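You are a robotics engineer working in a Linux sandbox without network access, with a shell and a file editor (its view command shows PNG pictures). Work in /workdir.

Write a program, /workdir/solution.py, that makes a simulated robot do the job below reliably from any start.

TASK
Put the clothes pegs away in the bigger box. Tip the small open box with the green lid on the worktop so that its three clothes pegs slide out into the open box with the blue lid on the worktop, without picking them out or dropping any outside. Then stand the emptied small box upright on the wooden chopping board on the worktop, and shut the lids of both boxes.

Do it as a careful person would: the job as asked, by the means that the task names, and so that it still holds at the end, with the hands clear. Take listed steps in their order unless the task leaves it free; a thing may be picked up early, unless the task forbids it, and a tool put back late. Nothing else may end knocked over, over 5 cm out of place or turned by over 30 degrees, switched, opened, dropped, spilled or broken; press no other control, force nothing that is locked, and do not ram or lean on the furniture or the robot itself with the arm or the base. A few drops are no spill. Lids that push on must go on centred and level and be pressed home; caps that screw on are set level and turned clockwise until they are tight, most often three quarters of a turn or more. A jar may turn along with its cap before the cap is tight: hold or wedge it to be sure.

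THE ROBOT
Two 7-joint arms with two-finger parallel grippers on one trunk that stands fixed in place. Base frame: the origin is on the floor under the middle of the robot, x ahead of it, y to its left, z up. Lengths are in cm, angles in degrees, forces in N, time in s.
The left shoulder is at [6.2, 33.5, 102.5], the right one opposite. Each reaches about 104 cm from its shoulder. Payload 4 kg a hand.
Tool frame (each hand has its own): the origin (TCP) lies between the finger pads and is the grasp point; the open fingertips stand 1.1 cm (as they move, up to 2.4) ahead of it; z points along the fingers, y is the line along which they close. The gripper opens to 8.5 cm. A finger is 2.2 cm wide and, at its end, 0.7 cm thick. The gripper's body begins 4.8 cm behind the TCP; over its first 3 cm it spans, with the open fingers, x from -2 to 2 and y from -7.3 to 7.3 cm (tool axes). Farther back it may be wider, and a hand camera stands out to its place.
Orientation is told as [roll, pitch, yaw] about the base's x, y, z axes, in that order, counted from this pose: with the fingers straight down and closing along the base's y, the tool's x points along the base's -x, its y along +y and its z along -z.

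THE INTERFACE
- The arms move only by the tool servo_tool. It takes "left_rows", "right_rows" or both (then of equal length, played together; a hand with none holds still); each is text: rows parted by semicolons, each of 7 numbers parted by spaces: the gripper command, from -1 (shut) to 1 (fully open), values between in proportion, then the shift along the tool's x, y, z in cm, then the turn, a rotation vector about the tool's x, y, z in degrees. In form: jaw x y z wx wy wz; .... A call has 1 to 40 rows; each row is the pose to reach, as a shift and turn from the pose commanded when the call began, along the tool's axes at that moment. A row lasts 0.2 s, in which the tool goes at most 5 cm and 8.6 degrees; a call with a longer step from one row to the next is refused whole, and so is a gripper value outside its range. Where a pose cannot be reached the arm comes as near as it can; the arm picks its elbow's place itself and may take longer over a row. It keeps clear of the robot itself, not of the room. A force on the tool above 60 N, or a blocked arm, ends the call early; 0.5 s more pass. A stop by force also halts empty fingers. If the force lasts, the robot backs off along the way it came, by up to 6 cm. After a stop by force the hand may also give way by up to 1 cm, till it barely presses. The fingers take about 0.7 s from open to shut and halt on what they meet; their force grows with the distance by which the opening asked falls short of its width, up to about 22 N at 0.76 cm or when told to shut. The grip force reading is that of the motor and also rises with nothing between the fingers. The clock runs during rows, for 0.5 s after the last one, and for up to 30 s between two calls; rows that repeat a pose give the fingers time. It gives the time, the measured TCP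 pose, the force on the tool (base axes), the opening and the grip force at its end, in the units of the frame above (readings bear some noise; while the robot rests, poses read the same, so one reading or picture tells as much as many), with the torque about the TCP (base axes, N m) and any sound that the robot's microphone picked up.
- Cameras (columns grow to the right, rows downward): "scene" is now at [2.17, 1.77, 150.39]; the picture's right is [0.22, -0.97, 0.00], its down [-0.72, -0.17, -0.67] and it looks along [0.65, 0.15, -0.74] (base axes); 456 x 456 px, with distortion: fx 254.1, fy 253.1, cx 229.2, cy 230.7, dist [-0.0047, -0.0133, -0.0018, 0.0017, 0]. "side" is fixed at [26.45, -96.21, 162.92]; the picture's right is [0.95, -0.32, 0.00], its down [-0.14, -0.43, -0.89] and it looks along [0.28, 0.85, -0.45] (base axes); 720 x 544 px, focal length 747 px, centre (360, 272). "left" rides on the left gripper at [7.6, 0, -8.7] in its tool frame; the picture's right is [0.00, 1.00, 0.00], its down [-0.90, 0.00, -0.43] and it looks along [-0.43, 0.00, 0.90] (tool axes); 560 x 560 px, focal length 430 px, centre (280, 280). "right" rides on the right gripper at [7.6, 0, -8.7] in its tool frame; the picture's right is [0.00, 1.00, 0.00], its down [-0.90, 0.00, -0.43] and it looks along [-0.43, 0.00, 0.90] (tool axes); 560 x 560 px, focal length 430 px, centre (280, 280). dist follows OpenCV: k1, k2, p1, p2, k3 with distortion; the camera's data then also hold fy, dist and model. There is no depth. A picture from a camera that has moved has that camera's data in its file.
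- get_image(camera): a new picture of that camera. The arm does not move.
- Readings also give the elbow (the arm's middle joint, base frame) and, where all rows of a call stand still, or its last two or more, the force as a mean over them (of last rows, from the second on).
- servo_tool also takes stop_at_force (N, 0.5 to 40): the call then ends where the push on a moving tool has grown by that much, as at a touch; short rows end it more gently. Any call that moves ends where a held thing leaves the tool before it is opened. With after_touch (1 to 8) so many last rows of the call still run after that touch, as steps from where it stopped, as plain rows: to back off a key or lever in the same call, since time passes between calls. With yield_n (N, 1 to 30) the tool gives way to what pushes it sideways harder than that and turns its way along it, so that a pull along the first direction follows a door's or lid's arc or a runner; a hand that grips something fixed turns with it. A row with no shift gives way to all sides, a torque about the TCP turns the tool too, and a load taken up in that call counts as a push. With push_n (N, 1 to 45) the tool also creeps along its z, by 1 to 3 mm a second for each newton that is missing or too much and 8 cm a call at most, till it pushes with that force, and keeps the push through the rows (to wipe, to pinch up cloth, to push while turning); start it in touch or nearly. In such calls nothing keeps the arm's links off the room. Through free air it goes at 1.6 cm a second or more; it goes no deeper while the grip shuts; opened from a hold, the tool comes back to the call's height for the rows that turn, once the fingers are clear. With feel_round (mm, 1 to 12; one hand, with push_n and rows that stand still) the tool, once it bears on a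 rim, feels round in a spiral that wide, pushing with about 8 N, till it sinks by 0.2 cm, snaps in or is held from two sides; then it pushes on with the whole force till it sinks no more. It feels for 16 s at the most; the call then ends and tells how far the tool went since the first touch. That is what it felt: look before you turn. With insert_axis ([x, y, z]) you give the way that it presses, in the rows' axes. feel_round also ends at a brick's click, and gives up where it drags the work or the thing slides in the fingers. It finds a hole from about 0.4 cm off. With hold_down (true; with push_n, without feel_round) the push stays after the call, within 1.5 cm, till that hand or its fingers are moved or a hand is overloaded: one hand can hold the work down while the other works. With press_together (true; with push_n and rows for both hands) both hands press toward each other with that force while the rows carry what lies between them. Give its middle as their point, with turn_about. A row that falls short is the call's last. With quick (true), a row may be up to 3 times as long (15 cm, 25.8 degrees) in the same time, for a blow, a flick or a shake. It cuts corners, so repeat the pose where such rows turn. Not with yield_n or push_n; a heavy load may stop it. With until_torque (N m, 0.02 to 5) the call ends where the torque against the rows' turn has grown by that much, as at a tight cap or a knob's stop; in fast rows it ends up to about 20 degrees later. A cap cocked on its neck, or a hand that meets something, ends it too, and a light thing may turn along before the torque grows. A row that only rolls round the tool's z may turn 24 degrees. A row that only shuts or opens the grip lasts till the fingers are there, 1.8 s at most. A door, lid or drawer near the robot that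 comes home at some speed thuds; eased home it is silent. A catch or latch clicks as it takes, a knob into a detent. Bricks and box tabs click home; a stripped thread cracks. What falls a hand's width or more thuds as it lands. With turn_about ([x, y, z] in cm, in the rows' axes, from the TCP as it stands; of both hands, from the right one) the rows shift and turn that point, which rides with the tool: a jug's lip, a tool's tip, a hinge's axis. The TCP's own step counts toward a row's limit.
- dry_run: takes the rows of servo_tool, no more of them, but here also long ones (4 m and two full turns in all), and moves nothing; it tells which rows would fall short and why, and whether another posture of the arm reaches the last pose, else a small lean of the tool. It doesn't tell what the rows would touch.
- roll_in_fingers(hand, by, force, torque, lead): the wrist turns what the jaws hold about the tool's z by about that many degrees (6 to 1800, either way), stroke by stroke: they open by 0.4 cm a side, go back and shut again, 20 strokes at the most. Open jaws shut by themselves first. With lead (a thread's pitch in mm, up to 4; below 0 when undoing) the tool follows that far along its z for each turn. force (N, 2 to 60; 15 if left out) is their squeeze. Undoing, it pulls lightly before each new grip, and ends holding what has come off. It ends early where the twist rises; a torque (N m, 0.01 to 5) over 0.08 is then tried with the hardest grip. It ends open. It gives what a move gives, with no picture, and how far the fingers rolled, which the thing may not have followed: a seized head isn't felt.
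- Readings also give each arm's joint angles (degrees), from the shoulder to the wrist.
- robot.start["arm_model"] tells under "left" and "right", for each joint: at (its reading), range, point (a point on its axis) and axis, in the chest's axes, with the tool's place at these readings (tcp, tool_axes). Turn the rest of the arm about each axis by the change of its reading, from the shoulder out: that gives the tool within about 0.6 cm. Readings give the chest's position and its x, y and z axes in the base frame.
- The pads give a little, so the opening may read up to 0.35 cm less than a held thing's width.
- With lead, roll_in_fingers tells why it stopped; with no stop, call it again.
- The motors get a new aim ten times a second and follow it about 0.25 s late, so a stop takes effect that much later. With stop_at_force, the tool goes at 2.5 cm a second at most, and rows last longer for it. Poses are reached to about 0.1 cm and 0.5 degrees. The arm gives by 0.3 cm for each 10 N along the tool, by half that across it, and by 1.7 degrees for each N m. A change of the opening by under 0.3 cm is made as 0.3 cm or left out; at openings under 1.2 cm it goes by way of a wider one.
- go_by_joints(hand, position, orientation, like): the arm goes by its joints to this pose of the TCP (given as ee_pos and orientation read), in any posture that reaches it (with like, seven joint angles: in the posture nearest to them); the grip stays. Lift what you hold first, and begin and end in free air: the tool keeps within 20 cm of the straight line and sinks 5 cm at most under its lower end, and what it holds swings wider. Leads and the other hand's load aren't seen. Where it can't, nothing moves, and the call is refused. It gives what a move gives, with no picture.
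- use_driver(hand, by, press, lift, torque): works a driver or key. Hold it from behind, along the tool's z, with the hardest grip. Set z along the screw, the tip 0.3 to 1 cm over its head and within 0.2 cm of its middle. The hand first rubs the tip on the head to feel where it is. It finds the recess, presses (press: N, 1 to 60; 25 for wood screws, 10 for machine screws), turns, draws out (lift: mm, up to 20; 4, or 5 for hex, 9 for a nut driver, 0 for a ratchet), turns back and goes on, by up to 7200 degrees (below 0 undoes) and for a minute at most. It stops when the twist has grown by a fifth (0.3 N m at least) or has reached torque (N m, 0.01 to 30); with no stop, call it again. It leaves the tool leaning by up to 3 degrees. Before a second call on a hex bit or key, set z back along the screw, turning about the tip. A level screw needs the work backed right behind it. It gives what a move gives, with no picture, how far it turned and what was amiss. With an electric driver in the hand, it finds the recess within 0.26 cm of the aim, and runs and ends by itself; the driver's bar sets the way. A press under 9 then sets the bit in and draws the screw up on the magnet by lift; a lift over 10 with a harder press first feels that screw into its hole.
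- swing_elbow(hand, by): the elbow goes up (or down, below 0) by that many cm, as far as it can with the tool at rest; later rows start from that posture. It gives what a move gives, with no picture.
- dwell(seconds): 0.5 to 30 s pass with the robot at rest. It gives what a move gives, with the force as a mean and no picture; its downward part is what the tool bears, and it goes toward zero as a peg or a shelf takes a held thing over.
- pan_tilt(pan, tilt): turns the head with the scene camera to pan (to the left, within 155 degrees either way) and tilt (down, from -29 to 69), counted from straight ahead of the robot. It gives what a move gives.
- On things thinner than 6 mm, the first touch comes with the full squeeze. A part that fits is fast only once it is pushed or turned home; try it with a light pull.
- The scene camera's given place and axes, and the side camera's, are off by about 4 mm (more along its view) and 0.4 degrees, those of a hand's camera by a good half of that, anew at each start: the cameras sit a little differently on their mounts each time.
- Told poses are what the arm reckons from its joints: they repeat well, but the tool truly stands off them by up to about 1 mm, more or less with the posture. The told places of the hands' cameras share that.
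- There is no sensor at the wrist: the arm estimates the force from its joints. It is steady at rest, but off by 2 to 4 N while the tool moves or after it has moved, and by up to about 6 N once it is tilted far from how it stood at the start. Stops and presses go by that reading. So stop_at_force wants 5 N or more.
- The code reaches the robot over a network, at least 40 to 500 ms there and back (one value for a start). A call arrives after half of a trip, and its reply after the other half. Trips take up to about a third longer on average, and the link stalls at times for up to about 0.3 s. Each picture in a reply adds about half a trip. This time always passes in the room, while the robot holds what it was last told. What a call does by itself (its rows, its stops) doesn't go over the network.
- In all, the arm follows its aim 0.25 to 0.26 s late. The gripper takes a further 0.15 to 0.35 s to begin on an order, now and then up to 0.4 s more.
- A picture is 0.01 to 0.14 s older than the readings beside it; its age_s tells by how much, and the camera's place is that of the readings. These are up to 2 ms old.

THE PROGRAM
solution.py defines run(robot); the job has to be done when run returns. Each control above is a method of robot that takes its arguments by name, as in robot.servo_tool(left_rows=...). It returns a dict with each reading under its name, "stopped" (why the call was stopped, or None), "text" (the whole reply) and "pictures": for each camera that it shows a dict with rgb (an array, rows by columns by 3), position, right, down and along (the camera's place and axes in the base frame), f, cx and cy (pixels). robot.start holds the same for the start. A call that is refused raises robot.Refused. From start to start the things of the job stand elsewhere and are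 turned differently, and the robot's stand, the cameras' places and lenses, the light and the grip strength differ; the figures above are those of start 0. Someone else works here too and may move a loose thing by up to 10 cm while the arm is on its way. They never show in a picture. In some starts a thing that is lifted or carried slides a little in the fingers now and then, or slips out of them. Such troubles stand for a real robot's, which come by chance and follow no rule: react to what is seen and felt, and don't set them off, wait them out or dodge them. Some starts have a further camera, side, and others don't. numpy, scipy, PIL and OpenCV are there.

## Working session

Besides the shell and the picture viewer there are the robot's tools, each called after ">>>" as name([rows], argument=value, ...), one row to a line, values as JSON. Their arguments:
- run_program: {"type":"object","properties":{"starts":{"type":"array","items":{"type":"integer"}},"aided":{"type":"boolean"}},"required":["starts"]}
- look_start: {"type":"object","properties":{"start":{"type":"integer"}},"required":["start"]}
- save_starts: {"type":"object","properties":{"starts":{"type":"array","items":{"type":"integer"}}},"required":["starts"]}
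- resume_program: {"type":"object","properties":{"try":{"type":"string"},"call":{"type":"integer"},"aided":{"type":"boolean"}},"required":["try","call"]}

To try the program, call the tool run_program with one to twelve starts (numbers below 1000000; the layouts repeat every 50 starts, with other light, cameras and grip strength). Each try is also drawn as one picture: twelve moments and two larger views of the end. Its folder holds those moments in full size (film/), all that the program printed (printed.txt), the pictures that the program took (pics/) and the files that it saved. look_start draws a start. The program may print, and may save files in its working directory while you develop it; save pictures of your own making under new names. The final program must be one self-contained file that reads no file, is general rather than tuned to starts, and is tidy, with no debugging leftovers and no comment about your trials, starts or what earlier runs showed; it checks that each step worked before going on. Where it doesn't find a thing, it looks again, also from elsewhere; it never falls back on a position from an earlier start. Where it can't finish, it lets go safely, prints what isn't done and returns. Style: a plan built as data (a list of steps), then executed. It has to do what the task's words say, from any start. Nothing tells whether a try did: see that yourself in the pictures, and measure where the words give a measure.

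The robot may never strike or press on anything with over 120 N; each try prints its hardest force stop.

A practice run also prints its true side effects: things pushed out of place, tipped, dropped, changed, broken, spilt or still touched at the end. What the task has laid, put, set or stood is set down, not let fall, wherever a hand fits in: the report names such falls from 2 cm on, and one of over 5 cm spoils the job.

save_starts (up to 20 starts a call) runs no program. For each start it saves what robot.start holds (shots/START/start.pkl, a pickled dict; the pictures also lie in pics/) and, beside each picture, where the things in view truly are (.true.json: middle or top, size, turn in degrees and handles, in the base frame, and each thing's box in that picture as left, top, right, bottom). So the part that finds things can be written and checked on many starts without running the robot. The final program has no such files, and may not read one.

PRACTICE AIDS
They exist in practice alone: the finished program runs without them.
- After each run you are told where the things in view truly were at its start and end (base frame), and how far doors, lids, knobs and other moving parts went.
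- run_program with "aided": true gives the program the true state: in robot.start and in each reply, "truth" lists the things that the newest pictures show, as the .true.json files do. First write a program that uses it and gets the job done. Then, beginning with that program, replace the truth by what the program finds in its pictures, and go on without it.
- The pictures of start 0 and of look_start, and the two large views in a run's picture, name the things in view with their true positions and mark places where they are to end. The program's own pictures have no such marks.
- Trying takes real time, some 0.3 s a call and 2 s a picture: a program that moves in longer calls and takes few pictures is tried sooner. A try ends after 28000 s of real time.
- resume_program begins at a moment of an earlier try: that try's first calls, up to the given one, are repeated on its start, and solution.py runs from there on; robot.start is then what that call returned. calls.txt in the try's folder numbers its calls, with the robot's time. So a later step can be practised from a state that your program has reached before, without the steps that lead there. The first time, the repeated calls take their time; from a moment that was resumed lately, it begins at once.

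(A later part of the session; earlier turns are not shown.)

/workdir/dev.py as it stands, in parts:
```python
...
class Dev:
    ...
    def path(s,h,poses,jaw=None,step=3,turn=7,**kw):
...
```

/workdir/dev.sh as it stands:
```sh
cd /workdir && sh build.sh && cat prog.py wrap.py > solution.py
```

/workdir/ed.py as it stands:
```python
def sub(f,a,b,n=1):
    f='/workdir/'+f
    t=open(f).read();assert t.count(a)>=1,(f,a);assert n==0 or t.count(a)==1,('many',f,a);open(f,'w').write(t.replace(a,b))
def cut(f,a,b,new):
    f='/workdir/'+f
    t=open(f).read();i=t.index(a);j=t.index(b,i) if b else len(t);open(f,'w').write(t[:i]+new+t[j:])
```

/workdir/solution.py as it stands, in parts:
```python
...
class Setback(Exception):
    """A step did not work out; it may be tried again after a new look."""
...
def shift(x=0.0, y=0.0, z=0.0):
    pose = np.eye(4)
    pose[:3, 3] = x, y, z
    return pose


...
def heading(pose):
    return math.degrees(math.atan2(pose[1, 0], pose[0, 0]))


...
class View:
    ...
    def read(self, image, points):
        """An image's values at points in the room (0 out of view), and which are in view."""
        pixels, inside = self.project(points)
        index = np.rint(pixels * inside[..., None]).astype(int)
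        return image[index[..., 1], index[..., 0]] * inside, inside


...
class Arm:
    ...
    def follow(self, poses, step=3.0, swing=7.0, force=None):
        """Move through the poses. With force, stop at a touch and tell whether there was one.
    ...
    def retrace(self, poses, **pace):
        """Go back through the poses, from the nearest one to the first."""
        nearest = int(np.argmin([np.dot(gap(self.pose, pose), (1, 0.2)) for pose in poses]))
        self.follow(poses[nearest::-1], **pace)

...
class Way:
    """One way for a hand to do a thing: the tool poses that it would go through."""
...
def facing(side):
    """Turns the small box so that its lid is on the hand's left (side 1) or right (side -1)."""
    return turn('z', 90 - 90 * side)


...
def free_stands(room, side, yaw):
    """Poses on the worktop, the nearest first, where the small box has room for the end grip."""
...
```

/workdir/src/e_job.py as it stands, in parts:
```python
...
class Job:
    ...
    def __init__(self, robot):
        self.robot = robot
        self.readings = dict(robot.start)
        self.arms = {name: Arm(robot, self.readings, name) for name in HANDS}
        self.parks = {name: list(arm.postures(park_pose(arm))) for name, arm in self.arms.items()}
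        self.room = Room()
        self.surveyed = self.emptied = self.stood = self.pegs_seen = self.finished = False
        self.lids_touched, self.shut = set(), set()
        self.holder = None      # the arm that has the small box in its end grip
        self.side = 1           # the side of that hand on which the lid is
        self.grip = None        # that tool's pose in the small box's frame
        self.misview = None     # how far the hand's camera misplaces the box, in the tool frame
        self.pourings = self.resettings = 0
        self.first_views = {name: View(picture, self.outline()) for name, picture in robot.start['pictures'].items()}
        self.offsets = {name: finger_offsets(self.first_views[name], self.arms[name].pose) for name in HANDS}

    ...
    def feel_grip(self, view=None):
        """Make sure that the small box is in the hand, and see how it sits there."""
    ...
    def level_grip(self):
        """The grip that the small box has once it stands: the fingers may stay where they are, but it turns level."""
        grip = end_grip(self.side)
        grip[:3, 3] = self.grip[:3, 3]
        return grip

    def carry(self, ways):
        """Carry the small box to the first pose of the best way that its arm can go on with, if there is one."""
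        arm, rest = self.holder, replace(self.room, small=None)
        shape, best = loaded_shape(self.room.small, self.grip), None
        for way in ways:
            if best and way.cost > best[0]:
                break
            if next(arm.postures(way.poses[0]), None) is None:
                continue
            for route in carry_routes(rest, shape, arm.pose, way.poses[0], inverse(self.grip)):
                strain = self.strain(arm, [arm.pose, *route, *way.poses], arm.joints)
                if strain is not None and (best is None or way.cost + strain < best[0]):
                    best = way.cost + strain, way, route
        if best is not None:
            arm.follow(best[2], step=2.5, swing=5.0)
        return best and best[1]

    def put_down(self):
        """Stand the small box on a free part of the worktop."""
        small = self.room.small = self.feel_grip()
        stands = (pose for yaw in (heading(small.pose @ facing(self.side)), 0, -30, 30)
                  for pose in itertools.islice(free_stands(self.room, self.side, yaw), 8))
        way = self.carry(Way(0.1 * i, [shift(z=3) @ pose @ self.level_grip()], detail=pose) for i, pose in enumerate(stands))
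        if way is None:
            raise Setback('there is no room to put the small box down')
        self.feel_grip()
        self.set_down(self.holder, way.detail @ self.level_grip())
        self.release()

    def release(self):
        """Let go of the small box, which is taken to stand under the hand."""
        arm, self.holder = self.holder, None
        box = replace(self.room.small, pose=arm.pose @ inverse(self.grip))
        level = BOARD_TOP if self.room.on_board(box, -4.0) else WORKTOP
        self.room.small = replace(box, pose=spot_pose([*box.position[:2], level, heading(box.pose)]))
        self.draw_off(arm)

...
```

```bash
cd /workdir; cat src/c_robot.py
```

```text
# ---------------------------------------------------------------- shapes and the room

POINT_AHEAD = np.array([[0, 0, 1, 0], [0, -1, 0, 0], [1, 0, 0, 0], [0, 0, 0, 1]], float)
POINT_DOWN = np.diag([-1.0, 1.0, -1.0, 1.0])


def pointing(position, yaw, pitch, roll=0.0):
    """A tool pose that points along yaw and down by pitch, with the camera on top."""
    return shift(*position) @ turn('z', yaw) @ turn('y', pitch) @ turn('x', roll) @ POINT_AHEAD


def rod(a, b, radius, spacing=1.3):
    """A row of spheres (x, y, z, radius) from a to b."""
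    count = math.ceil(np.linalg.norm(np.subtract(a, b)) / spacing) + 1
    return np.c_[np.linspace(a, b, count), np.full(count, radius)]


def moved_shape(pose, shape):
    return np.c_[place(pose, shape[:, :3]), shape[:, 3]]


def hand_shape(jaw):
    """The hand as spheres in its tool frame."""
    parts = [rod((0, 0, -10.5), (0, 0, -31), 4.1, 2.6), rod((0, -1.5, -7), (0, 1.5, -7), 2.4, 3),
             rod((6.2, -3, -15.4), (6.2, 3, -15.4), 2.1, 2), rod((8.1, 0, -9.7), (4, 0, -11.6), 2.0, 2)]
    parts += [rod((-4.0, y, -9), (-4.0, y, -11), 1.3, 2) for y in (-1, 1)]
    share = (jaw + 1) / 2
    joints = (share * np.array([(4.75, 0.6), (4.9, -2.4), (6.5, -3.4), (6.4, -8.2)])
              + (1 - share) * np.array([(0.35, 1.9), (0.7, -1.4), (2.3, -2.2), (5.6, -6.2)]))
    for x, side, (link, radius) in itertools.product((-0.65, 0.65), (-1, 1), enumerate((0.5, 0.8, 0.9))):
        (y0, z0), (y1, z1) = joints[link:link + 2]
        parts.append(rod((x, side * y0, z0), (x, side * y1, z1), radius, 1.6))
    return np.vstack(parts)


SLIM_HAND = hand_shape(OPEN)[::3]
LINK_SPHERES = 18
LOW_ELBOW = WORKTOP + 22


def box_shape(box):
    """A box with its lid as spheres in its own frame."""
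    x, y = box.length / 2 - 0.4, box.width / 2 - 0.4
    loops = [[(-x, -y, z), (x, -y, z), (x, y, z), (-x, y, z)] for z in (0.5, box.height - 0.4)]
    loops.append(place(box.hinge(), np.c_[box.lid_outline(), np.zeros(8)]))
    return np.vstack([rod(loop[i - 1], loop[i], 0.35, 2.0)[1:] for loop in loops for i in range(len(loop))])


# Blocks to keep out of, as corners; x counts from the worktop's front edge.
FURNITURE = np.array([
    [(-2, -200, 0), (200, 200, WORKTOP)],       # worktop
    [(24.5, -200, 136.5), (200, 200, 300)],     # wall cupboards
    [(20.5, -200, 145), (200, 200, 156)],       # their handles
    [(17, -78, 117), (28, -50, 140)],           # hanging towel
    [(66, -200, 0), (200, 200, 300)],           # wall
], float)
BACK_ROW = np.array([
    [(41, -51, 0), (60, -26, 105)],             # mug
    [(49, -14, 0), (60, 6, 101)],               # fruit
    [(43, 7, 0), (70, 40, 119)],                # kettle
    [(58, -80, 0), (70, 40, 135)],              # bottle, tap and socket
], float)
# The robot's own stand, mast and head, and the bounds of the room that it has, in the base frame.
STAND = np.array([
    [(-30, -60, 0), (20, 60, 92)],
    [(-6, -4, 0), (4, 4, 143)],
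    [(-7, -8, 143), (7, 8, 162)],
    [(-200, -200, 0), (-25, 200, 300)],
    [(-200, -200, 0), (200, -88, 300)],
    [(-200, 88, 0), (200, 200, 300)],
], float)


def blocks_distance(points, blocks):
    return np.min([block_distance(points - (low + high) / 2, (high - low) / 2) for low, high in blocks], 0)


@dataclass
class Room:
    """What the arms have to keep clear of. Distances have the safety margins taken off."""
    edge: float = 30.0
    board: np.ndarray = None
    small: Box = None
    lunch: Box = None

    def back_distance(self, points):
        return blocks_distance(points - [self.edge, 0, 0], BACK_ROW)

    def distance(self, points):
        distance = np.minimum(blocks_distance(points - [self.edge, 0, 0], FURNITURE), blocks_distance(points, STAND))
        if self.board is not None:
            half = BOARD_SIZE * [0.5, 0.5, 1] + [1, 1, 0]
            distance = np.minimum(distance, block_distance(place(inverse(self.board), points), half))
        for box in (self.small, self.lunch):
            if box is not None:
                distance = np.minimum(distance, box.distance(points) - 0.6)
        return distance

    def clearance(self, shape, poses):
        """The least gap between a shape at these poses and the room."""
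        points = np.stack([place(pose, shape[:, :3]) for pose in poses])
        return (self.distance(points) - shape[:, 3]).min()

    def crowding(self, shape, poses):
        """How deep a shape at these poses gets into the back of the worktop, where other things stand."""
        points = np.stack([place(pose, shape[:, :3]) for pose in poses])
        return max(0.0, (shape[:, 3] - self.back_distance(points)).max())

    def bears(self, points):
        """Whether a box could stand at each point: on the board, or on the worktop before its back row."""
        over_board = block_distance(place(inverse(self.board), points)[:, :2], BOARD_SIZE[:2] / 2)
        on_worktop = (over_board > -2) & (np.abs(points[:, 0] - self.edge - 26) < 27)
        return np.where(points[:, 2] > WORKTOP + 0.5, over_board < 2, on_worktop)

    def on_board(self, box, margin):
        corners = place(inverse(self.board) @ box.pose, grid([-0.5, 0.5], [-0.5, 0.5], [0]) * [box.length, box.width, 0])
        return bool((np.abs(corners[:, :2]) < BOARD_SIZE[:2] / 2 - margin).all())


# ---------------------------------------------------------------- the arms

class Arm:
    """One arm: its kinematics, its readings and the calls that move it."""

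    def __init__(self, robot, readings, name):
        self.robot, self.readings, self.name = robot, readings, name
        self.outward = 1 if name == 'left' else -1
        self.clicks = 0
        self.jaw = float(np.clip(self.width / 4.25 - 1, SHUT, OPEN))
        model = readings['arm_model'][name]
        chest = shift(*readings['chest position'])
        chest[:3, :3] = np.transpose(readings['chest axes'])
        self.rest = np.array(model['at'], float)
        self.low, self.high = np.array(model['range'], float).T
        self.points = place(chest, model['point'])
        self.axes = np.array(model['axis']) @ chest[:3, :3].T
        self.axes /= np.linalg.norm(self.axes, axis=1)[:, None]
        self.skews = np.cross(np.eye(3), self.axes[:, None])
        self.tool = shift(*model['tcp'])
        self.tool[:3, :3] = Rotation.from_matrix(np.transpose(model['tool_axes'])).as_matrix()
        self.tool = chest @ self.tool

    @property
    def pose(self):
        pose = shift(*self.readings[self.name + '_ee_pos'])
        pose[:3, :3] = Rotation.from_euler('xyz', self.readings[self.name + '_orientation'], degrees=True).as_matrix()
        return pose @ POINT_DOWN

    @property
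    def joints(self):
        return np.array(self.readings[self.name + '_joint angles'], float)

    @property
    def width(self):
        return self.readings[self.name + '_width']

    @property
    def elbow_height(self):
        return self.readings[self.name + '_elbow'][2]

    def holds(self, widths):
        return widths[0] < self.width < widths[1]

    def chain(self, joints):
        """The tool's pose, and a point on and the direction of each joint's axis."""
        angle = np.radians(joints - self.rest)[:, None, None]
        links = np.tile(np.eye(4), (7, 1, 1))
        links[:, :3, :3] += np.sin(angle) * self.skews + (1 - np.cos(angle)) * (self.skews @ self.skews)
        links[:, :3, 3] = self.points - np.einsum('nij,nj->ni', links[:, :3, :3], self.points)
        for i in range(1, 7):
            links[i] = links[i - 1] @ links[i]
        points = np.einsum('nij,nj->ni', links[:, :3, :3], self.points) + links[:, :3, 3]
        return links[-1] @ self.tool, points, np.einsum('nij,nj->ni', links[:, :3, :3], self.axes)

    def shape(self, joints, hand=None):
        """The upper arm and forearm, and the hand if its shape is given, as spheres in the room."""
        tool, points, _ = self.chain(joints)
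        shares = np.linspace(0.2, 1, LINK_SPHERES // 2)[:, None]
        links = np.vstack([points[a] + shares * (points[b] - points[a]) for a, b in ((1, 3), (3, 5))])
        links = np.c_[links, np.repeat([6.5, 5.4], len(shares))]
        return links if hand is None else np.vstack([links, moved_shape(tool, hand)])

    def solve(self, pose, joints, fixed=None, rounds=12):
        """Joint angles near the given ones that put the tool at the pose, limits aside; or None."""
        for _ in range(rounds):
            tool, points, axes = self.chain(joints)
            error = np.r_[pose[:3, 3] - tool[:3, 3], 30 * np.radians(rotation_vector(pose[:3, :3] @ tool[:3, :3].T))]
            if error @ error < 0.01:
                return joints
            lever = tool[:3, 3] - points
            rates = np.hstack([axes[:, [1, 2, 0]] * lever[:, [2, 0, 1]] - axes[:, [2, 0, 1]] * lever[:, [1, 2, 0]], 30 * axes])
            if fixed is not None:
                rates[fixed] = 0.0
            change = np.degrees(rates @ np.linalg.solve(rates.T @ rates + 2 * np.eye(6), error))
            joints = joints + change * min(1.0, 25 / np.abs(change).max())
        return None

    def slack(self, joints):
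        return np.minimum(joints - self.low, self.high - joints).min()

    def postures(self, pose):
        """Elbow-up postures for a pose, with the elbow more or less far out and the wrist either way."""
        for swing in (0, -25, -50, -75, 25):
            joints = self.solve(pose, np.array([10.0, 35, swing, 95, -90, -60, 0]), fixed=2, rounds=40)
            if joints is not None:
                flipped = self.solve(pose, joints * [1, 1, 1, 1, 1, -1, 1] + [0, 0, 0, 0, 180, 0, 180])
                yield from (wrap(q) for q in (joints, flipped) if q is not None and self.slack(wrap(q)) > 6)

    def track(self, poses, joints):
        """The postures in which the arm would follow the poses, or None if it could not."""
        path, least = [], min(5.0, self.slack(joints) - 1)
        for pose in between(poses, 4.0, 10.0):
            solved = self.solve(pose, joints)
            if solved is None or self.slack(solved) < least or np.abs(solved - joints).max() > 32:
                return None
            joints = solved
            path.append(joints)

    def servo(self, steps, **options):
        rows = ';'.join(' '.join(f'{value:.3f}' for value in (self.jaw, *step[:3, 3], *rotation_vector(step)))
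                        for step in steps)
        reply = self.robot.servo_tool(**{self.name + '_rows': rows}, **options)
        self.readings.update(reply)
        self.clicks += any('heard' in line and 'click' in line for line in reply['text'].splitlines())
        return reply

    def follow(self, poses, step=3.0, swing=7.0, force=None):
        """Move through the poses. With force, stop at a touch and tell whether there was one.

        With its wrist nearly straight the arm may drop its elbow, so it then goes bit by bit and lifts it again.
        """
        rows = between([self.pose, *poses], step, swing)[1:]
        path = self.track([self.pose, *poses], self.joints)
        wary = force is None and (path is None or np.abs(path[:, 5]).min() < 25)
        count = 6 if wary else 40
        options = {} if force is None else {'stop_at_force': force}
        for first in range(0, len(rows), count):
            origin, part, elbow = inverse(self.pose), rows[first:first + count], self.elbow_height
            stopped = self.servo([origin @ row for row in part], **options)['stopped']
            if stopped and force is not None:
                return True
            distance, angle = gap(self.pose, part[-1])
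            if wary and self.elbow_height < min(LOW_ELBOW, elbow - 3):
                self.readings.update(self.robot.swing_elbow(hand=self.name, by=LOW_ELBOW + 8 - self.elbow_height))
            if stopped or distance > 1.2 or angle > 4.0:
                raise Setback(f'the {self.name} arm stopped short ({stopped or "out of reach"})')
        return False

    def retrace(self, poses, **pace):
        """Go back through the poses, from the nearest one to the first."""
        nearest = int(np.argmin([np.dot(gap(self.pose, pose), (1, 0.2)) for pose in poses]))
        self.follow(poses[nearest::-1], **pace)

    def grip(self, jaw):
        self.jaw = jaw
        self.servo([np.eye(4)] * 3)

    def swing(self, postures):
        """Go through the postures by the joints, in hops short enough to keep to the checked way."""
        for goal in postures:
            start = self.joints
            count = math.ceil(np.max(np.abs(goal - start) / [35, 35, 45, 45, 70, 45, 120]))
            for hop in range(1, count + 1):
                joints = start + (goal - start) * hop / count
                pose = self.chain(joints)[0]
                angles = Rotation.from_matrix((pose @ POINT_DOWN)[:3, :3]).as_euler('xyz', degrees=True)
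                self.readings.update(self.robot.go_by_joints(
                    hand=self.name, position=pose[:3, 3].tolist(), orientation=angles.tolist(), like=joints.tolist()))
                if self.readings['stopped']:
                    raise Setback(f'the {self.name} arm was stopped ({self.readings["stopped"]})')
```

```bash
cd /workdir; cat src/d_plan.py; cat summ.py lg.sh
```

```text
# ---------------------------------------------------------------- ways of doing each thing

LIP = np.array([0.0, -SMALL_BOX.width / 2, SMALL_BOX.height])
POUR_ROLLS = (0, 30, 55, 75, 90, 100, 110, 120, 130)
END_APPROACH = ((-5.1, 8), (-5.1, 1.2), (0, 0))
SIDESTEPS = ((0, 0), (0, 4), (-4, 0), (0, -4), (-4, 4), (-4, -4), (4, 0), (-7, 0), (0, 7), (0, -7))
DETOURS = ((0, 0, 0.5), (0, -14, 0.9), (0, 14, 0.9), (8, 0, 0.1), (-8, -16, 0.9), (-8, 16, 0.9), (0, 0, 1.0))
LID_HANDOVER = 35.0
AJAR = -0.3
PINCH_WIDTHS = (0.08, 1.0)
BOX_WIDTHS = (7.3, 8.3)


@dataclass
class Way:
    """One way for a hand to do a thing: the tool poses that it would go through."""
    cost: float
    poses: list
    hands: tuple = HANDS
    detail: object = None

    def __lt__(self, other):
        return self.cost < other.cost


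def facing(side):
    """Turns the small box so that its lid is on the hand's left (side 1) or right (side -1)."""
    return turn('z', 90 - 90 * side)


def end_grip(side):
    """The tool's pose in the small box's frame when the fingers span the box from one end."""
    return facing(side) @ pointing((-3.35, 0, 2.1), 0, 23)


def end_approach(box, side):
    """Tool poses that lead to the end grip: a high one, one to look from, and the grip itself."""
    start, tool = box.pose @ facing(side), end_grip(1)
    return [start @ shift(x, 0, z) @ tool for x, z in END_APPROACH]


def loaded_shape(box, grip, jaw=OPEN):
    """The hand with the box in it, in the tool frame; grip is the tool's pose in the box's frame."""
    return np.vstack([hand_shape(jaw), moved_shape(inverse(grip), box_shape(box))])


def clear_way(stops, gaps, patience):
    """A short way from the first posture to the second by way of others, or None.

    gaps(postures) tells the room to spare in several respects. Each may be less than 3 cm only near an end where it is so.
    """
    spare = gaps(stops)
    margins = np.minimum(3.0, spare - 0.3)
    usable = [1, *np.flatnonzero(spare[2:].min(1) > 1.5) + 2]
    weighted = stops * [1, 1, 0.6, 1, 0.5, 0.7, 0.25]
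    lengths = cdist(weighted, weighted) + 10
    queue, reached = [(0.0, 0.0, [0])], set()
    while queue and patience:
        _, length, way = heapq.heappop(queue)
        last = way[-1]
        if last in reached:
            continue
        if last:
            patience -= 1
            line = np.linspace(*stops[way[-2:]], 3 + int(lengths[way[-2], last] / 5))
            needed = np.linspace(*margins[way[-2:]], len(line))
            if (gaps(line[2::4]) < needed[2::4]).any() or (gaps(line) < needed).any():
                continue
        if last == 1:
            return list(stops[way[1:]])
        reached.add(last)
        for stop in usable:
            so_far = length + lengths[last, stop]
            heapq.heappush(queue, (so_far + 1.5 * lengths[stop, 1] * (stop != 1), so_far, [*way, stop]))
    return None


def way_out(room, shape, start):
    """Poses that bring a held thing from under whatever hangs over it."""
    for x, y in SIDESTEPS:
        poses = [start, shift(z=2) @ start, shift(x, y, 2) @ start] if x or y else [start]
        rise = between([shift(z=1) @ poses[-1], shift(z=14) @ poses[-1]], 1.5)
        if room.clearance(shape, between(poses, 1.0)[1:] + rise) > -0.1 and room.clearance(shape, rise[2:]) > 0.5:
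            return poses
    return [start]


def carry_routes(room, shape, start, goal, pivot, spin=None):
    """Clear ways up, across and down for a held thing that only turns about the vertical.

    Each is as low as it can be. A detour shifts the way's middle and tells the share of the turn made by then.
    """
    out = way_out(room, shape, start)
    floor = min(start[2, 3], goal[2, 3])
    start, goal = out[-1] @ pivot, goal @ pivot
    spin = heading(goal @ inverse(start)) if spin is None else spin
    for x, y, early in DETOURS:
        across = []
        for share in np.linspace(0, 1, 5):
            pose = turn('z', np.interp(share, (0, 0.5, 1), (0, early, 1)) * spin) @ start
            pose[:3, 3] = (1 - share) * start[:3, 3] + share * goal[:3, 3] + (1 - abs(2 * share - 1)) * np.array([x, y, 0])
            across.append(pose @ inverse(pivot))
        for lift in (3, 5, 7, 9, 12, 15, 18, 21, 24):
            raised = [shift(z=max(0.0, floor + lift - pose[2, 3])) @ pose for pose in across]
            dense = between(raised, 2.5, 10)
            if room.clearance(shape[::4], dense[::3]) > 0.9 and room.clearance(shape, dense) > 0.9:
                ends = between([across[0], raised[0]], 1.5)[1:] + between([raised[-1], across[-1]], 1.5)[:-1]
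                if room.clearance(shape, ends) > -0.1:
                    yield [*out[1:], *raised, across[-1]]
                break


def tipped(side, yaw, slope, roll):
    """The small box's pose with its lip at the origin, rolled over the lip, its far end sloping down."""
    return (turn('z', yaw) @ turn('y', slope * min(1.0, roll / 55)) @ turn('x', side * roll)
            @ facing(side) @ shift(*-LIP))


def lowest_lip(lunch, shape, poses, places):
    """How low the lip can sink over each place, for each of these poses of the shape about the lip."""
    points = np.stack([place(pose, shape[:, :3]) for pose in poses])[None] + places[:, None, None]
    height = np.full(points.shape[:2], 30.0)
    for _ in range(9):
        raised = points + height[..., None, None] * [0, 0, 1]
        room = np.minimum(lunch.distance(raised), raised[..., 2] - WORKTOP) - shape[:, 3]
        height -= np.minimum(1.15 * (room.min(-1) - 1.0), 12.0)
    return height


def pours(room, small, side, grip, rolls=POUR_ROLLS):
    """Ways to tip the small box over the lunch box: low, and with the pegs landing far from its walls."""
    lunch = room.lunch
    shape = loaded_shape(small, grip)
    places = place(lunch.pose, grid(np.arange(-5, 5.1, 0.5), np.arange(-4, 4.1, 0.5), [0]))
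    ways = []
    for yaw, slope in itertools.product(range(-90, 91, 10), (4, 12, 22)):
        landing = place(turn('z', yaw), grid([-2.5 + 0.1 * slope, 5.5 + 0.13 * slope], [-0.5 * side, -5.5 * side], [0]))
        margin = -lunch.side_distance(place(inverse(lunch.pose), places[:, None] + landing)).max(1) - 0.3
        good = np.argsort(-margin)[:32:2]
        good = good[margin[good] > 0.6]
        if not len(good):
            continue
        tools = [tipped(side, yaw, slope, roll) @ grip for roll in rolls]
        height = lowest_lip(lunch, shape[::2], [tools[5], tools[-1]], places[good]).max(1)
        best = good[np.argmin(np.maximum(height, 8) - 2.5 * margin[good])]
        heights = np.maximum(lowest_lip(lunch, shape, tools, places[best][None])[0], 6.5)
        heights = np.maximum.accumulate(heights[::-1])[::-1]
        poses = [shift(*places[best]) @ shift(z=z) @ tool for z, tool in zip(heights, tools)]
        if replace(room, small=None).clearance(shape, between(poses, 2.0, 10)) > 0:
            ways.append(Way(max(heights[5], 8) - 2.5 * margin[best] + 0.06 * slope + 0.01 * abs(yaw)
                            + 0.7 * room.crowding(shape, poses), poses, detail=(side, yaw, slope, round(float(margin[best]), 1))))
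    return sorted(ways)


def rim_grips(box):
    """The tool's poses in a box's frame when the fingers pinch one of its free walls from above."""
    x, y, z = box.length / 2 - 0.14, box.width / 2 - 0.14, box.height + 0.5
    return [pointing(position, yaw, 90) for position, yaw in
            (((0, -y, z), 0), ((0, -y, z), 180), ((-x, -0.7, z), -90), ((x, -0.7, z), -90))]


def rim_moves(room, goal):
    """Ways to move the small box by its rim to another pose."""
    small, rest = room.small, replace(room, small=None)
    spin = wrap(heading(goal) - heading(small.pose))
    for grip, turned in itertools.product(rim_grips(small), (spin, spin - math.copysign(360, spin))):
        start, end = small.pose @ grip, goal @ grip
        down, up = ([shift(z=z) @ pose for z in (6, 3, 0)] for pose in (start, end))
        if abs(turned) > 230 or rest.clearance(hand_shape(AJAR), down + up) < 0:
            continue
        routes = carry_routes(rest, loaded_shape(small, grip, AJAR), start, end, inverse(grip), turned)
        for route in itertools.islice(routes, 2):
            yield Way(0.01 * abs(turned) + 0.2 * abs(grip[0, 3]), [*down, *route, up[0]], detail=grip)


def free_stands(room, side, yaw):
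    """Poses on the worktop, the nearest first, where the small box has room for the end grip."""
    rest, shape = replace(room, small=None), loaded_shape(room.small, end_grip(side))
    spots = grid(room.edge + np.arange(11, 30, 3), np.arange(-24, 25, 3), [WORKTOP])
    for spot in spots[np.argsort(np.linalg.norm(spots - room.small.position, axis=1))]:
        box = replace(room.small, pose=shift(*spot) @ turn('z', yaw) @ facing(side))
        if replace(rest, board=None).distance(box.position + [0, 0, 9]) < 6:
            continue
        poses = [shift(0, y, 0.5) @ pose for pose in end_approach(box, side) for y in (-1.5, 1.5)]
        if rest.clearance(shape, poses) > 0.3 and not rest.crowding(shape, poses):
            yield box.pose


def board_stands(room, small, side):
    """Poses for the small box on the board with what they cost, the middle of the board first."""
    stands = []
    for x, y, yaw in grid([0, -3, -6, 3], [0, -3, -6, -9, 3], range(-45, 76, 15)):
        pose = shift(*room.board[:2, 3], BOARD_TOP) @ shift(x, y) @ turn('z', yaw) @ facing(side)
        if room.on_board(replace(small, pose=pose), 2.0):
            stands.append((0.6 * math.hypot(x, y) + 0.02 * abs(yaw - 15), pose))
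    return sorted(stands, key=lambda stand: stand[0])


def lid_pinch(box, end, slant):
    """Tool poses that pinch a lid's corner from one end of the box and turn the lid most of the way."""
    corner = shift(end * (box.length / 2 - 1.5), box.width - 1.3, 0)
    tool = corner @ turn('y', 90 - 90 * -end) @ turn('z', -slant) @ turn('x', -90) @ POINT_AHEAD
    arc = [box.pose @ box.hinge(angle) @ tool for angle in np.linspace(box.lid, LID_HANDOVER, 12)]
    return [arc[0] @ shift(z=-9), arc[0] @ shift(z=-4), *arc, arc[-1] @ shift(z=-6)]


def lid_pinches(room):
    rest, shape = replace(room, small=None), hand_shape(AJAR)
    for end, slant in itertools.product((-1, 1), (20, 30, 45, 60, 75)):
        poses = lid_pinch(room.small, end, slant)
        if rest.clearance(shape, poses) > 0.5:
            yield Way(0.02 * slant + room.crowding(shape, poses), poses)


def lid_push(box, attitude):
    """Tool poses in which the shut fingertips lead a lid down, and the lid's angle at each.

    The side of the fingers takes the lid by its edge until the lid has come round under their tips.
    """
    hinge = box.pose @ box.hinge(0) @ shift(z=-0.12)
    turned = inverse(hinge) @ attitude
    turned[:3, 3] = 0
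    wrist = math.degrees(math.atan2(-turned[2, 2], -turned[1, 2]))
    angles = [box.lid + 12, *np.linspace(box.lid + 4, 0, 2 + int(box.lid / 7))]
    poses = []
    for angle, spare in zip(angles, [0.7] + [0] * len(angles)):
        _, back, out = turn('x', min(angle, wrist))[:3, :3].T
        edge = place(turn('x', angle), (0, box.width + 0.9, 0.3))
        depth = 1.0 + 1.4 * ramp(wrist - angle, 0, 30)
        tip = edge - depth * back + (spare + np.abs(out @ turned[:3, :3]) @ [1.1, 0.7, 0.5]) * out
        poses.append(hinge @ shift(*tip) @ turned @ shift(z=-1.9))
    return poses, np.minimum(angles, box.lid), wrist


def lid_pushes(room, box):
    shape = hand_shape(SHUT)
    knuckles = shape[shape[:, 2] < -0.9]
    rest = replace(room, **{'small' if box.colour == SMALL_BOX.colour else 'lunch': None})
    for yaw, pitch, roll in grid(range(-75, 76, 15), (32, 40, 50, 62, 76), (0, -35, 35, -70, 70)):
        attitude = pointing((0, 0, 0), yaw, pitch, roll)
        poses, angles, wrist = lid_push(box, attitude)
        if wrist < min(box.lid + 12, 36):
            continue
        entry = shift(z=max(2.0, 0.3 * box.width - 0.03 * wrist)) @ poses[0] @ shift(z=-5)
        path = [entry, *poses, shift(z=4) @ poses[-1] @ shift(z=-3)]
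        if rest.clearance(shape, path[::3]) < 0.5:
            continue
        spare = min((replace(box, lid=angle).distance(place(pose, knuckles[:, :3])) - knuckles[:, 3]).min()
                    for pose, angle in list(zip(poses, angles))[1::2])
        if spare > 0.0:
            yield Way(0.12 * max(0, min(box.lid, 88) - wrist) + 0.04 * max(0, wrist - 115) + 0.01 * abs(roll)
                      + 0.03 * max(0, 60 - pitch) + 3 * max(0, 0.7 - spare) + room.crowding(shape, path[::3]), path)


import sys,glob,re
import numpy as np
for d in sorted(glob.glob(f'/workdir/runs/{sys.argv[1]}*'),key=lambda d:int(d.split('start')[-1])):
    t=open(d+'/log.txt',errors='replace').read();o=[]
    errs=[];dq=0
    for l in t.split('\n'):
        b=re.sub(r' +',' ',l[13:]).strip();n=l[1:4].strip()
        if b.startswith('way'): o.append(re.sub(r'way (\w+) .*?(\w+ lid|rim|box|elsewhere) (\w)\w+ (c\S+) yaw (\S+) pitch (\S+).*',r'\1/\2:\3 \4 y\5 p\6',b))
        elif b.startswith('carry'): o.append(re.sub(r'carry .* (lunch box|board|down) (.*) \S+s$',r'\1 \2',b))
        elif b.startswith(('SETBACK','servo REF','joints REF')) or 'Error' in b: o.append(f'\n   !![{n}] '+b[:150]+'\n  ')
        elif b.startswith('peg share') and float(b.split()[-1])>0.003: o.append(b)
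        elif b.startswith('ELBOW'): o.append(f'[{n}]ELBOW')
        elif b.startswith('locate False'): o.append(f'[{n}]MOVED')
        if 'heard' in b: o.append(f'[{n}]'+b.split('heard:')[1].strip())
        m=re.search(r'ERR \[ *(\S+) +(\S+) *\] (\S+) lid (\S+)',b)
        if m:
            e=[float(x) if x!='None' else 0 for x in m.groups()];errs.append(e)
            if np.hypot(*e[:2])>0.8 or abs(e[2])>3 or abs(e[3])>4: o.append(f'\n   ??[{n}] '+b[:110]+'\n  ')
        m=re.match(r'grip \[(.*?)\] \[(.*?)\]',b)
        if m:
            p,r=(np.array(x.split(),float) for x in m.groups())
            if np.linalg.norm(p)>0.7 or np.linalg.norm(r)>3: o.append(f'[{n}]grip{p}{r}')
        if b.startswith('servo') and 'REF' not in b:
            F=np.array(re.search(r'F \[(.*?)\]',b).group(1).split(),float)
            if np.linalg.norm(F)>9: o.append(f'[{n}]F{np.linalg.norm(F):.0f}')
            m=re.search(r'dq (\S+)',b).group(1)
            if m=='None' or float(m)>10: o.append(f'[{n}]dq{m}')
    e=np.abs(errs).max(0) if errs else ''
    print(d.split('/')[-1],' | '.join(o),'maxerr',e)
# usage: lg.sh RUN [pattern]
for d in /workdir/runs/$1*; do echo "== $d"; grep -aE "${2:-STEP|SETBACK|REFUSED|way|carry|locate|grip |peg share|stopped|heard|Error|board}" $d/log.txt | sed -E 's/\{.stop_at_force.: ([0-9]+)\}/sf\1/; s/ +/ /g; s/: the force on the tool changed//' | cut -c1-${W:-170}; done
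```

```bash
cd /workdir; cat > /tmp/e1.py <<'EOF'
import sys; sys.path.insert(0,'/workdir')
from ed import *
f='src/e_job.py'
sub(f,'''        if best is not None:
            arm.follow(best[2], step=2.5, swing=5.0)
        return best and best[1]

    def put_down(self):
        """Stand the small box on a free part of the worktop."""
        small = self.room.small = self.feel_grip()
        stands = (pose for yaw in (heading(small.pose @ facing(self.side)), 0, -30, 30)
                  for pose in itertools.islice(free_stands(self.room, self.side, yaw), 8))
        way = self.carry(Way(0.1 * i, [shift(z=3) @ pose @ self.level_grip()], detail=pose) for i, pose in enumerate(stands))
        if way is None:
            raise Setback('there is no room to put the small box down')
''','''        if best is not None:
            self.trail = [shift(z=1) @ arm.pose, *best[2]]
            arm.follow(best[2], step=2.5, swing=5.0)
        return best and best[1]

    def put_down(self):
        """Stand the small box on a free part of the worktop, if need be after going back the way that it came."""
        def ways():
            small = self.room.small = self.feel_grip()
            stands = (pose for yaw in (heading(small.pose @ facing(self.side)), 0, -30, 30)
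                      for pose in itertools.islice(free_stands(self.room, self.side, yaw), 8))
            return (Way(0.1 * i, [shift(z=3) @ pose @ self.level_grip()], detail=pose) for i, pose in enumerate(stands))

        way = self.carry(ways())
        if way is None and self.trail:
            self.holder.retrace(self.trail, step=2.5, swing=5.0)
            way = self.carry(ways())
        if way is None:
            raise Setback('there is no room to put the small box down')
''')
sub(f,'''        self.pourings = self.resettings = 0
''','''        self.trail = None       # the poses through which that hand last carried the box
        self.pourings = self.resettings = 0
''')
sub(f,'''        arm, self.holder = self.holder, None
''','''        arm, self.holder, self.trail = self.holder, None, None
''')
EOF
python3 /tmp/e1.py; sh dev.sh; python3 -c "import ast;ast.parse(open('solution.py').read())"; cat mock.py | head -80
```

```text
import sys,pickle,time,prog
from prog import *
from tab import truth
np.set_printoptions(precision=1,suppress=True,linewidth=190)
class Ref(Exception):pass
class Mock:
    Refused=Ref
    def __init__(s,d):
        s.start=dict(d);s.st=dict(d);s.k={h:Arm(None,s.st,h) for h in HANDS};s.n=0;s.hops=0
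    def put(s,h,q,pose):
        s.st[h+'_joint angles']=list(q);s.st[h+'_ee_pos']=list(pose[:3,3]);s.st[h+'_orientation']=list(Rotation.from_matrix((pose@POINT_DOWN)[:3,:3]).as_euler('xyz',degrees=True));s.st['stopped']=None;s.st[h+'_elbow']=list(s.k[h].chain(np.array(q))[1][3]);s.st['text']='';s.n+=1
        return dict(s.st)
    def go_by_joints(s,hand,position,orientation,like):
        s.hops+=1;return s.put(hand,like,s.k[hand].chain(np.array(like))[0])
    def swing_elbow(s,hand,by): print('   mock: elbow',s.st[hand+'_elbow'][2]);return dict(s.st)
    def servo_tool(s,left_rows=None,right_rows=None,stop_at_force=None):
        h='left' if left_rows else 'right';a=s.k[h];p0=a.pose;q=a.joints;p=p0
        rows=[list(map(float,r.split())) for r in (left_rows or right_rows).split(';')]
        for r in rows:
            pp=p0@from_vectors(r[1:4],r[4:]);qq=a.solve(pp,q)
            if qq is None or a.slack(qq)<0: print('   mock: short',h,q);break
            q,p=qq,pp
        j=rows[-1][0];w=(j+1)*4.25
        if j==-1:
            if s.st[h+'_width']>8.4 and min(gap(s.job.room.small.pose@end_grip(sd),p)[0] for sd in (1,-1))<1: w=8.0
            elif 7<s.st[h+'_width']<8.4: w=8.0
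            else: w=0.3
        s.st[h+'_width']=w
        o=s.put(h,q,p)
        if stop_at_force==9: o['stopped']='touch'
        return o
def play(d,S,L,B,E,verbose=True):
    log=[]
    class J(Job):
        def __init__(s,r): super().__init__(r);r.job=s
        def view(s,c,load=True): return None
        def see_pegs(s): s.pegs_seen=True
        def locate(s,w,views=None,busy=None):
            if getattr(s.room,w) is None: setattr(s.room,w,{'small':replace(SMALL_BOX,pose=S),'lunch':replace(LUNCH_BOX,pose=L)}[w])
            return True
        def recheck(s,w,busy,views=None): return True
        def locate_board(s,v=None): s.room.board=B
        def find(s,w,v): return None
        def feel_grip(s,v=None): return replace(s.room.small,pose=s.holder.pose@inverse(s.grip))
        def go_to_start(s,ways,purpose,jaw=OPEN):
            t=time.time();h=s.robot.hops;arm,way=super().go_to_start(ways,purpose,jaw)
            z=way.poses[0][:3,2];log.append(f"{purpose.split()[0 if 'lid' not in purpose else -2]}:{arm.name[0]} c{way.cost:.1f} y{math.degrees(math.atan2(z[1],z[0])):.0f} p{-math.degrees(math.asin(max(-1,z[2]))):.0f} h{s.robot.hops-h}");return arm,way
        def carry(s,ways):
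            way=super().carry(ways);purpose='' if way is None else 'lunch' if len(way.poses)>1 else 'board'
            if 'lunch' in purpose:
                lip=place(way.poses[5]@inverse(s.grip),LIP);sl=math.degrees(math.asin(abs((way.poses[5]@inverse(s.grip))[2,0])))
                log.append(f"POUR {way.detail} c{way.cost:.1f} z{lip[2]-92:.1f} s{sl:.0f}")
            elif 'board' in purpose: log.append(f"put {way.cost:.1f}")
            else: log.append('NOCARRY')
            return way
    old=prog.Job;prog.Job=J;prog.peg_share=lambda v,b:0 if b.colour=='green' else 1;prog.find_board=lambda *a:B;prog.find_edge=lambda v:E
    out=[];prog.print=lambda *a:out.append(a[0])
    r=Mock(d);t=time.time()
    try: run(r)
    finally: prog.Job=old
    ok=out[-1].startswith('The pegs')
    return ok,f"{time.time()-t:.0f}s n{r.n} "+' | '.join(log)+('' if ok and len(out)==1 else '\n     '+'\n     '.join(dict.fromkeys(out)))
def layout(s):
    T={t['name']:t for t in truth(s)};P=lambda n:spot_pose([*T[n]['centre'][:2],92,T[n]['yaw']])
    return pickle.load(open(f'shots/{s}/start.pkl','rb')),P('snack box'),P('lunch box'),P('bamboo chopping board'),T['snack box']['centre'][0]-13.8
if __name__=='__main__':
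    for s in map(int,sys.argv[1:]):
        ok,msg=play(*layout(s));print(s,msg,flush=True)
```

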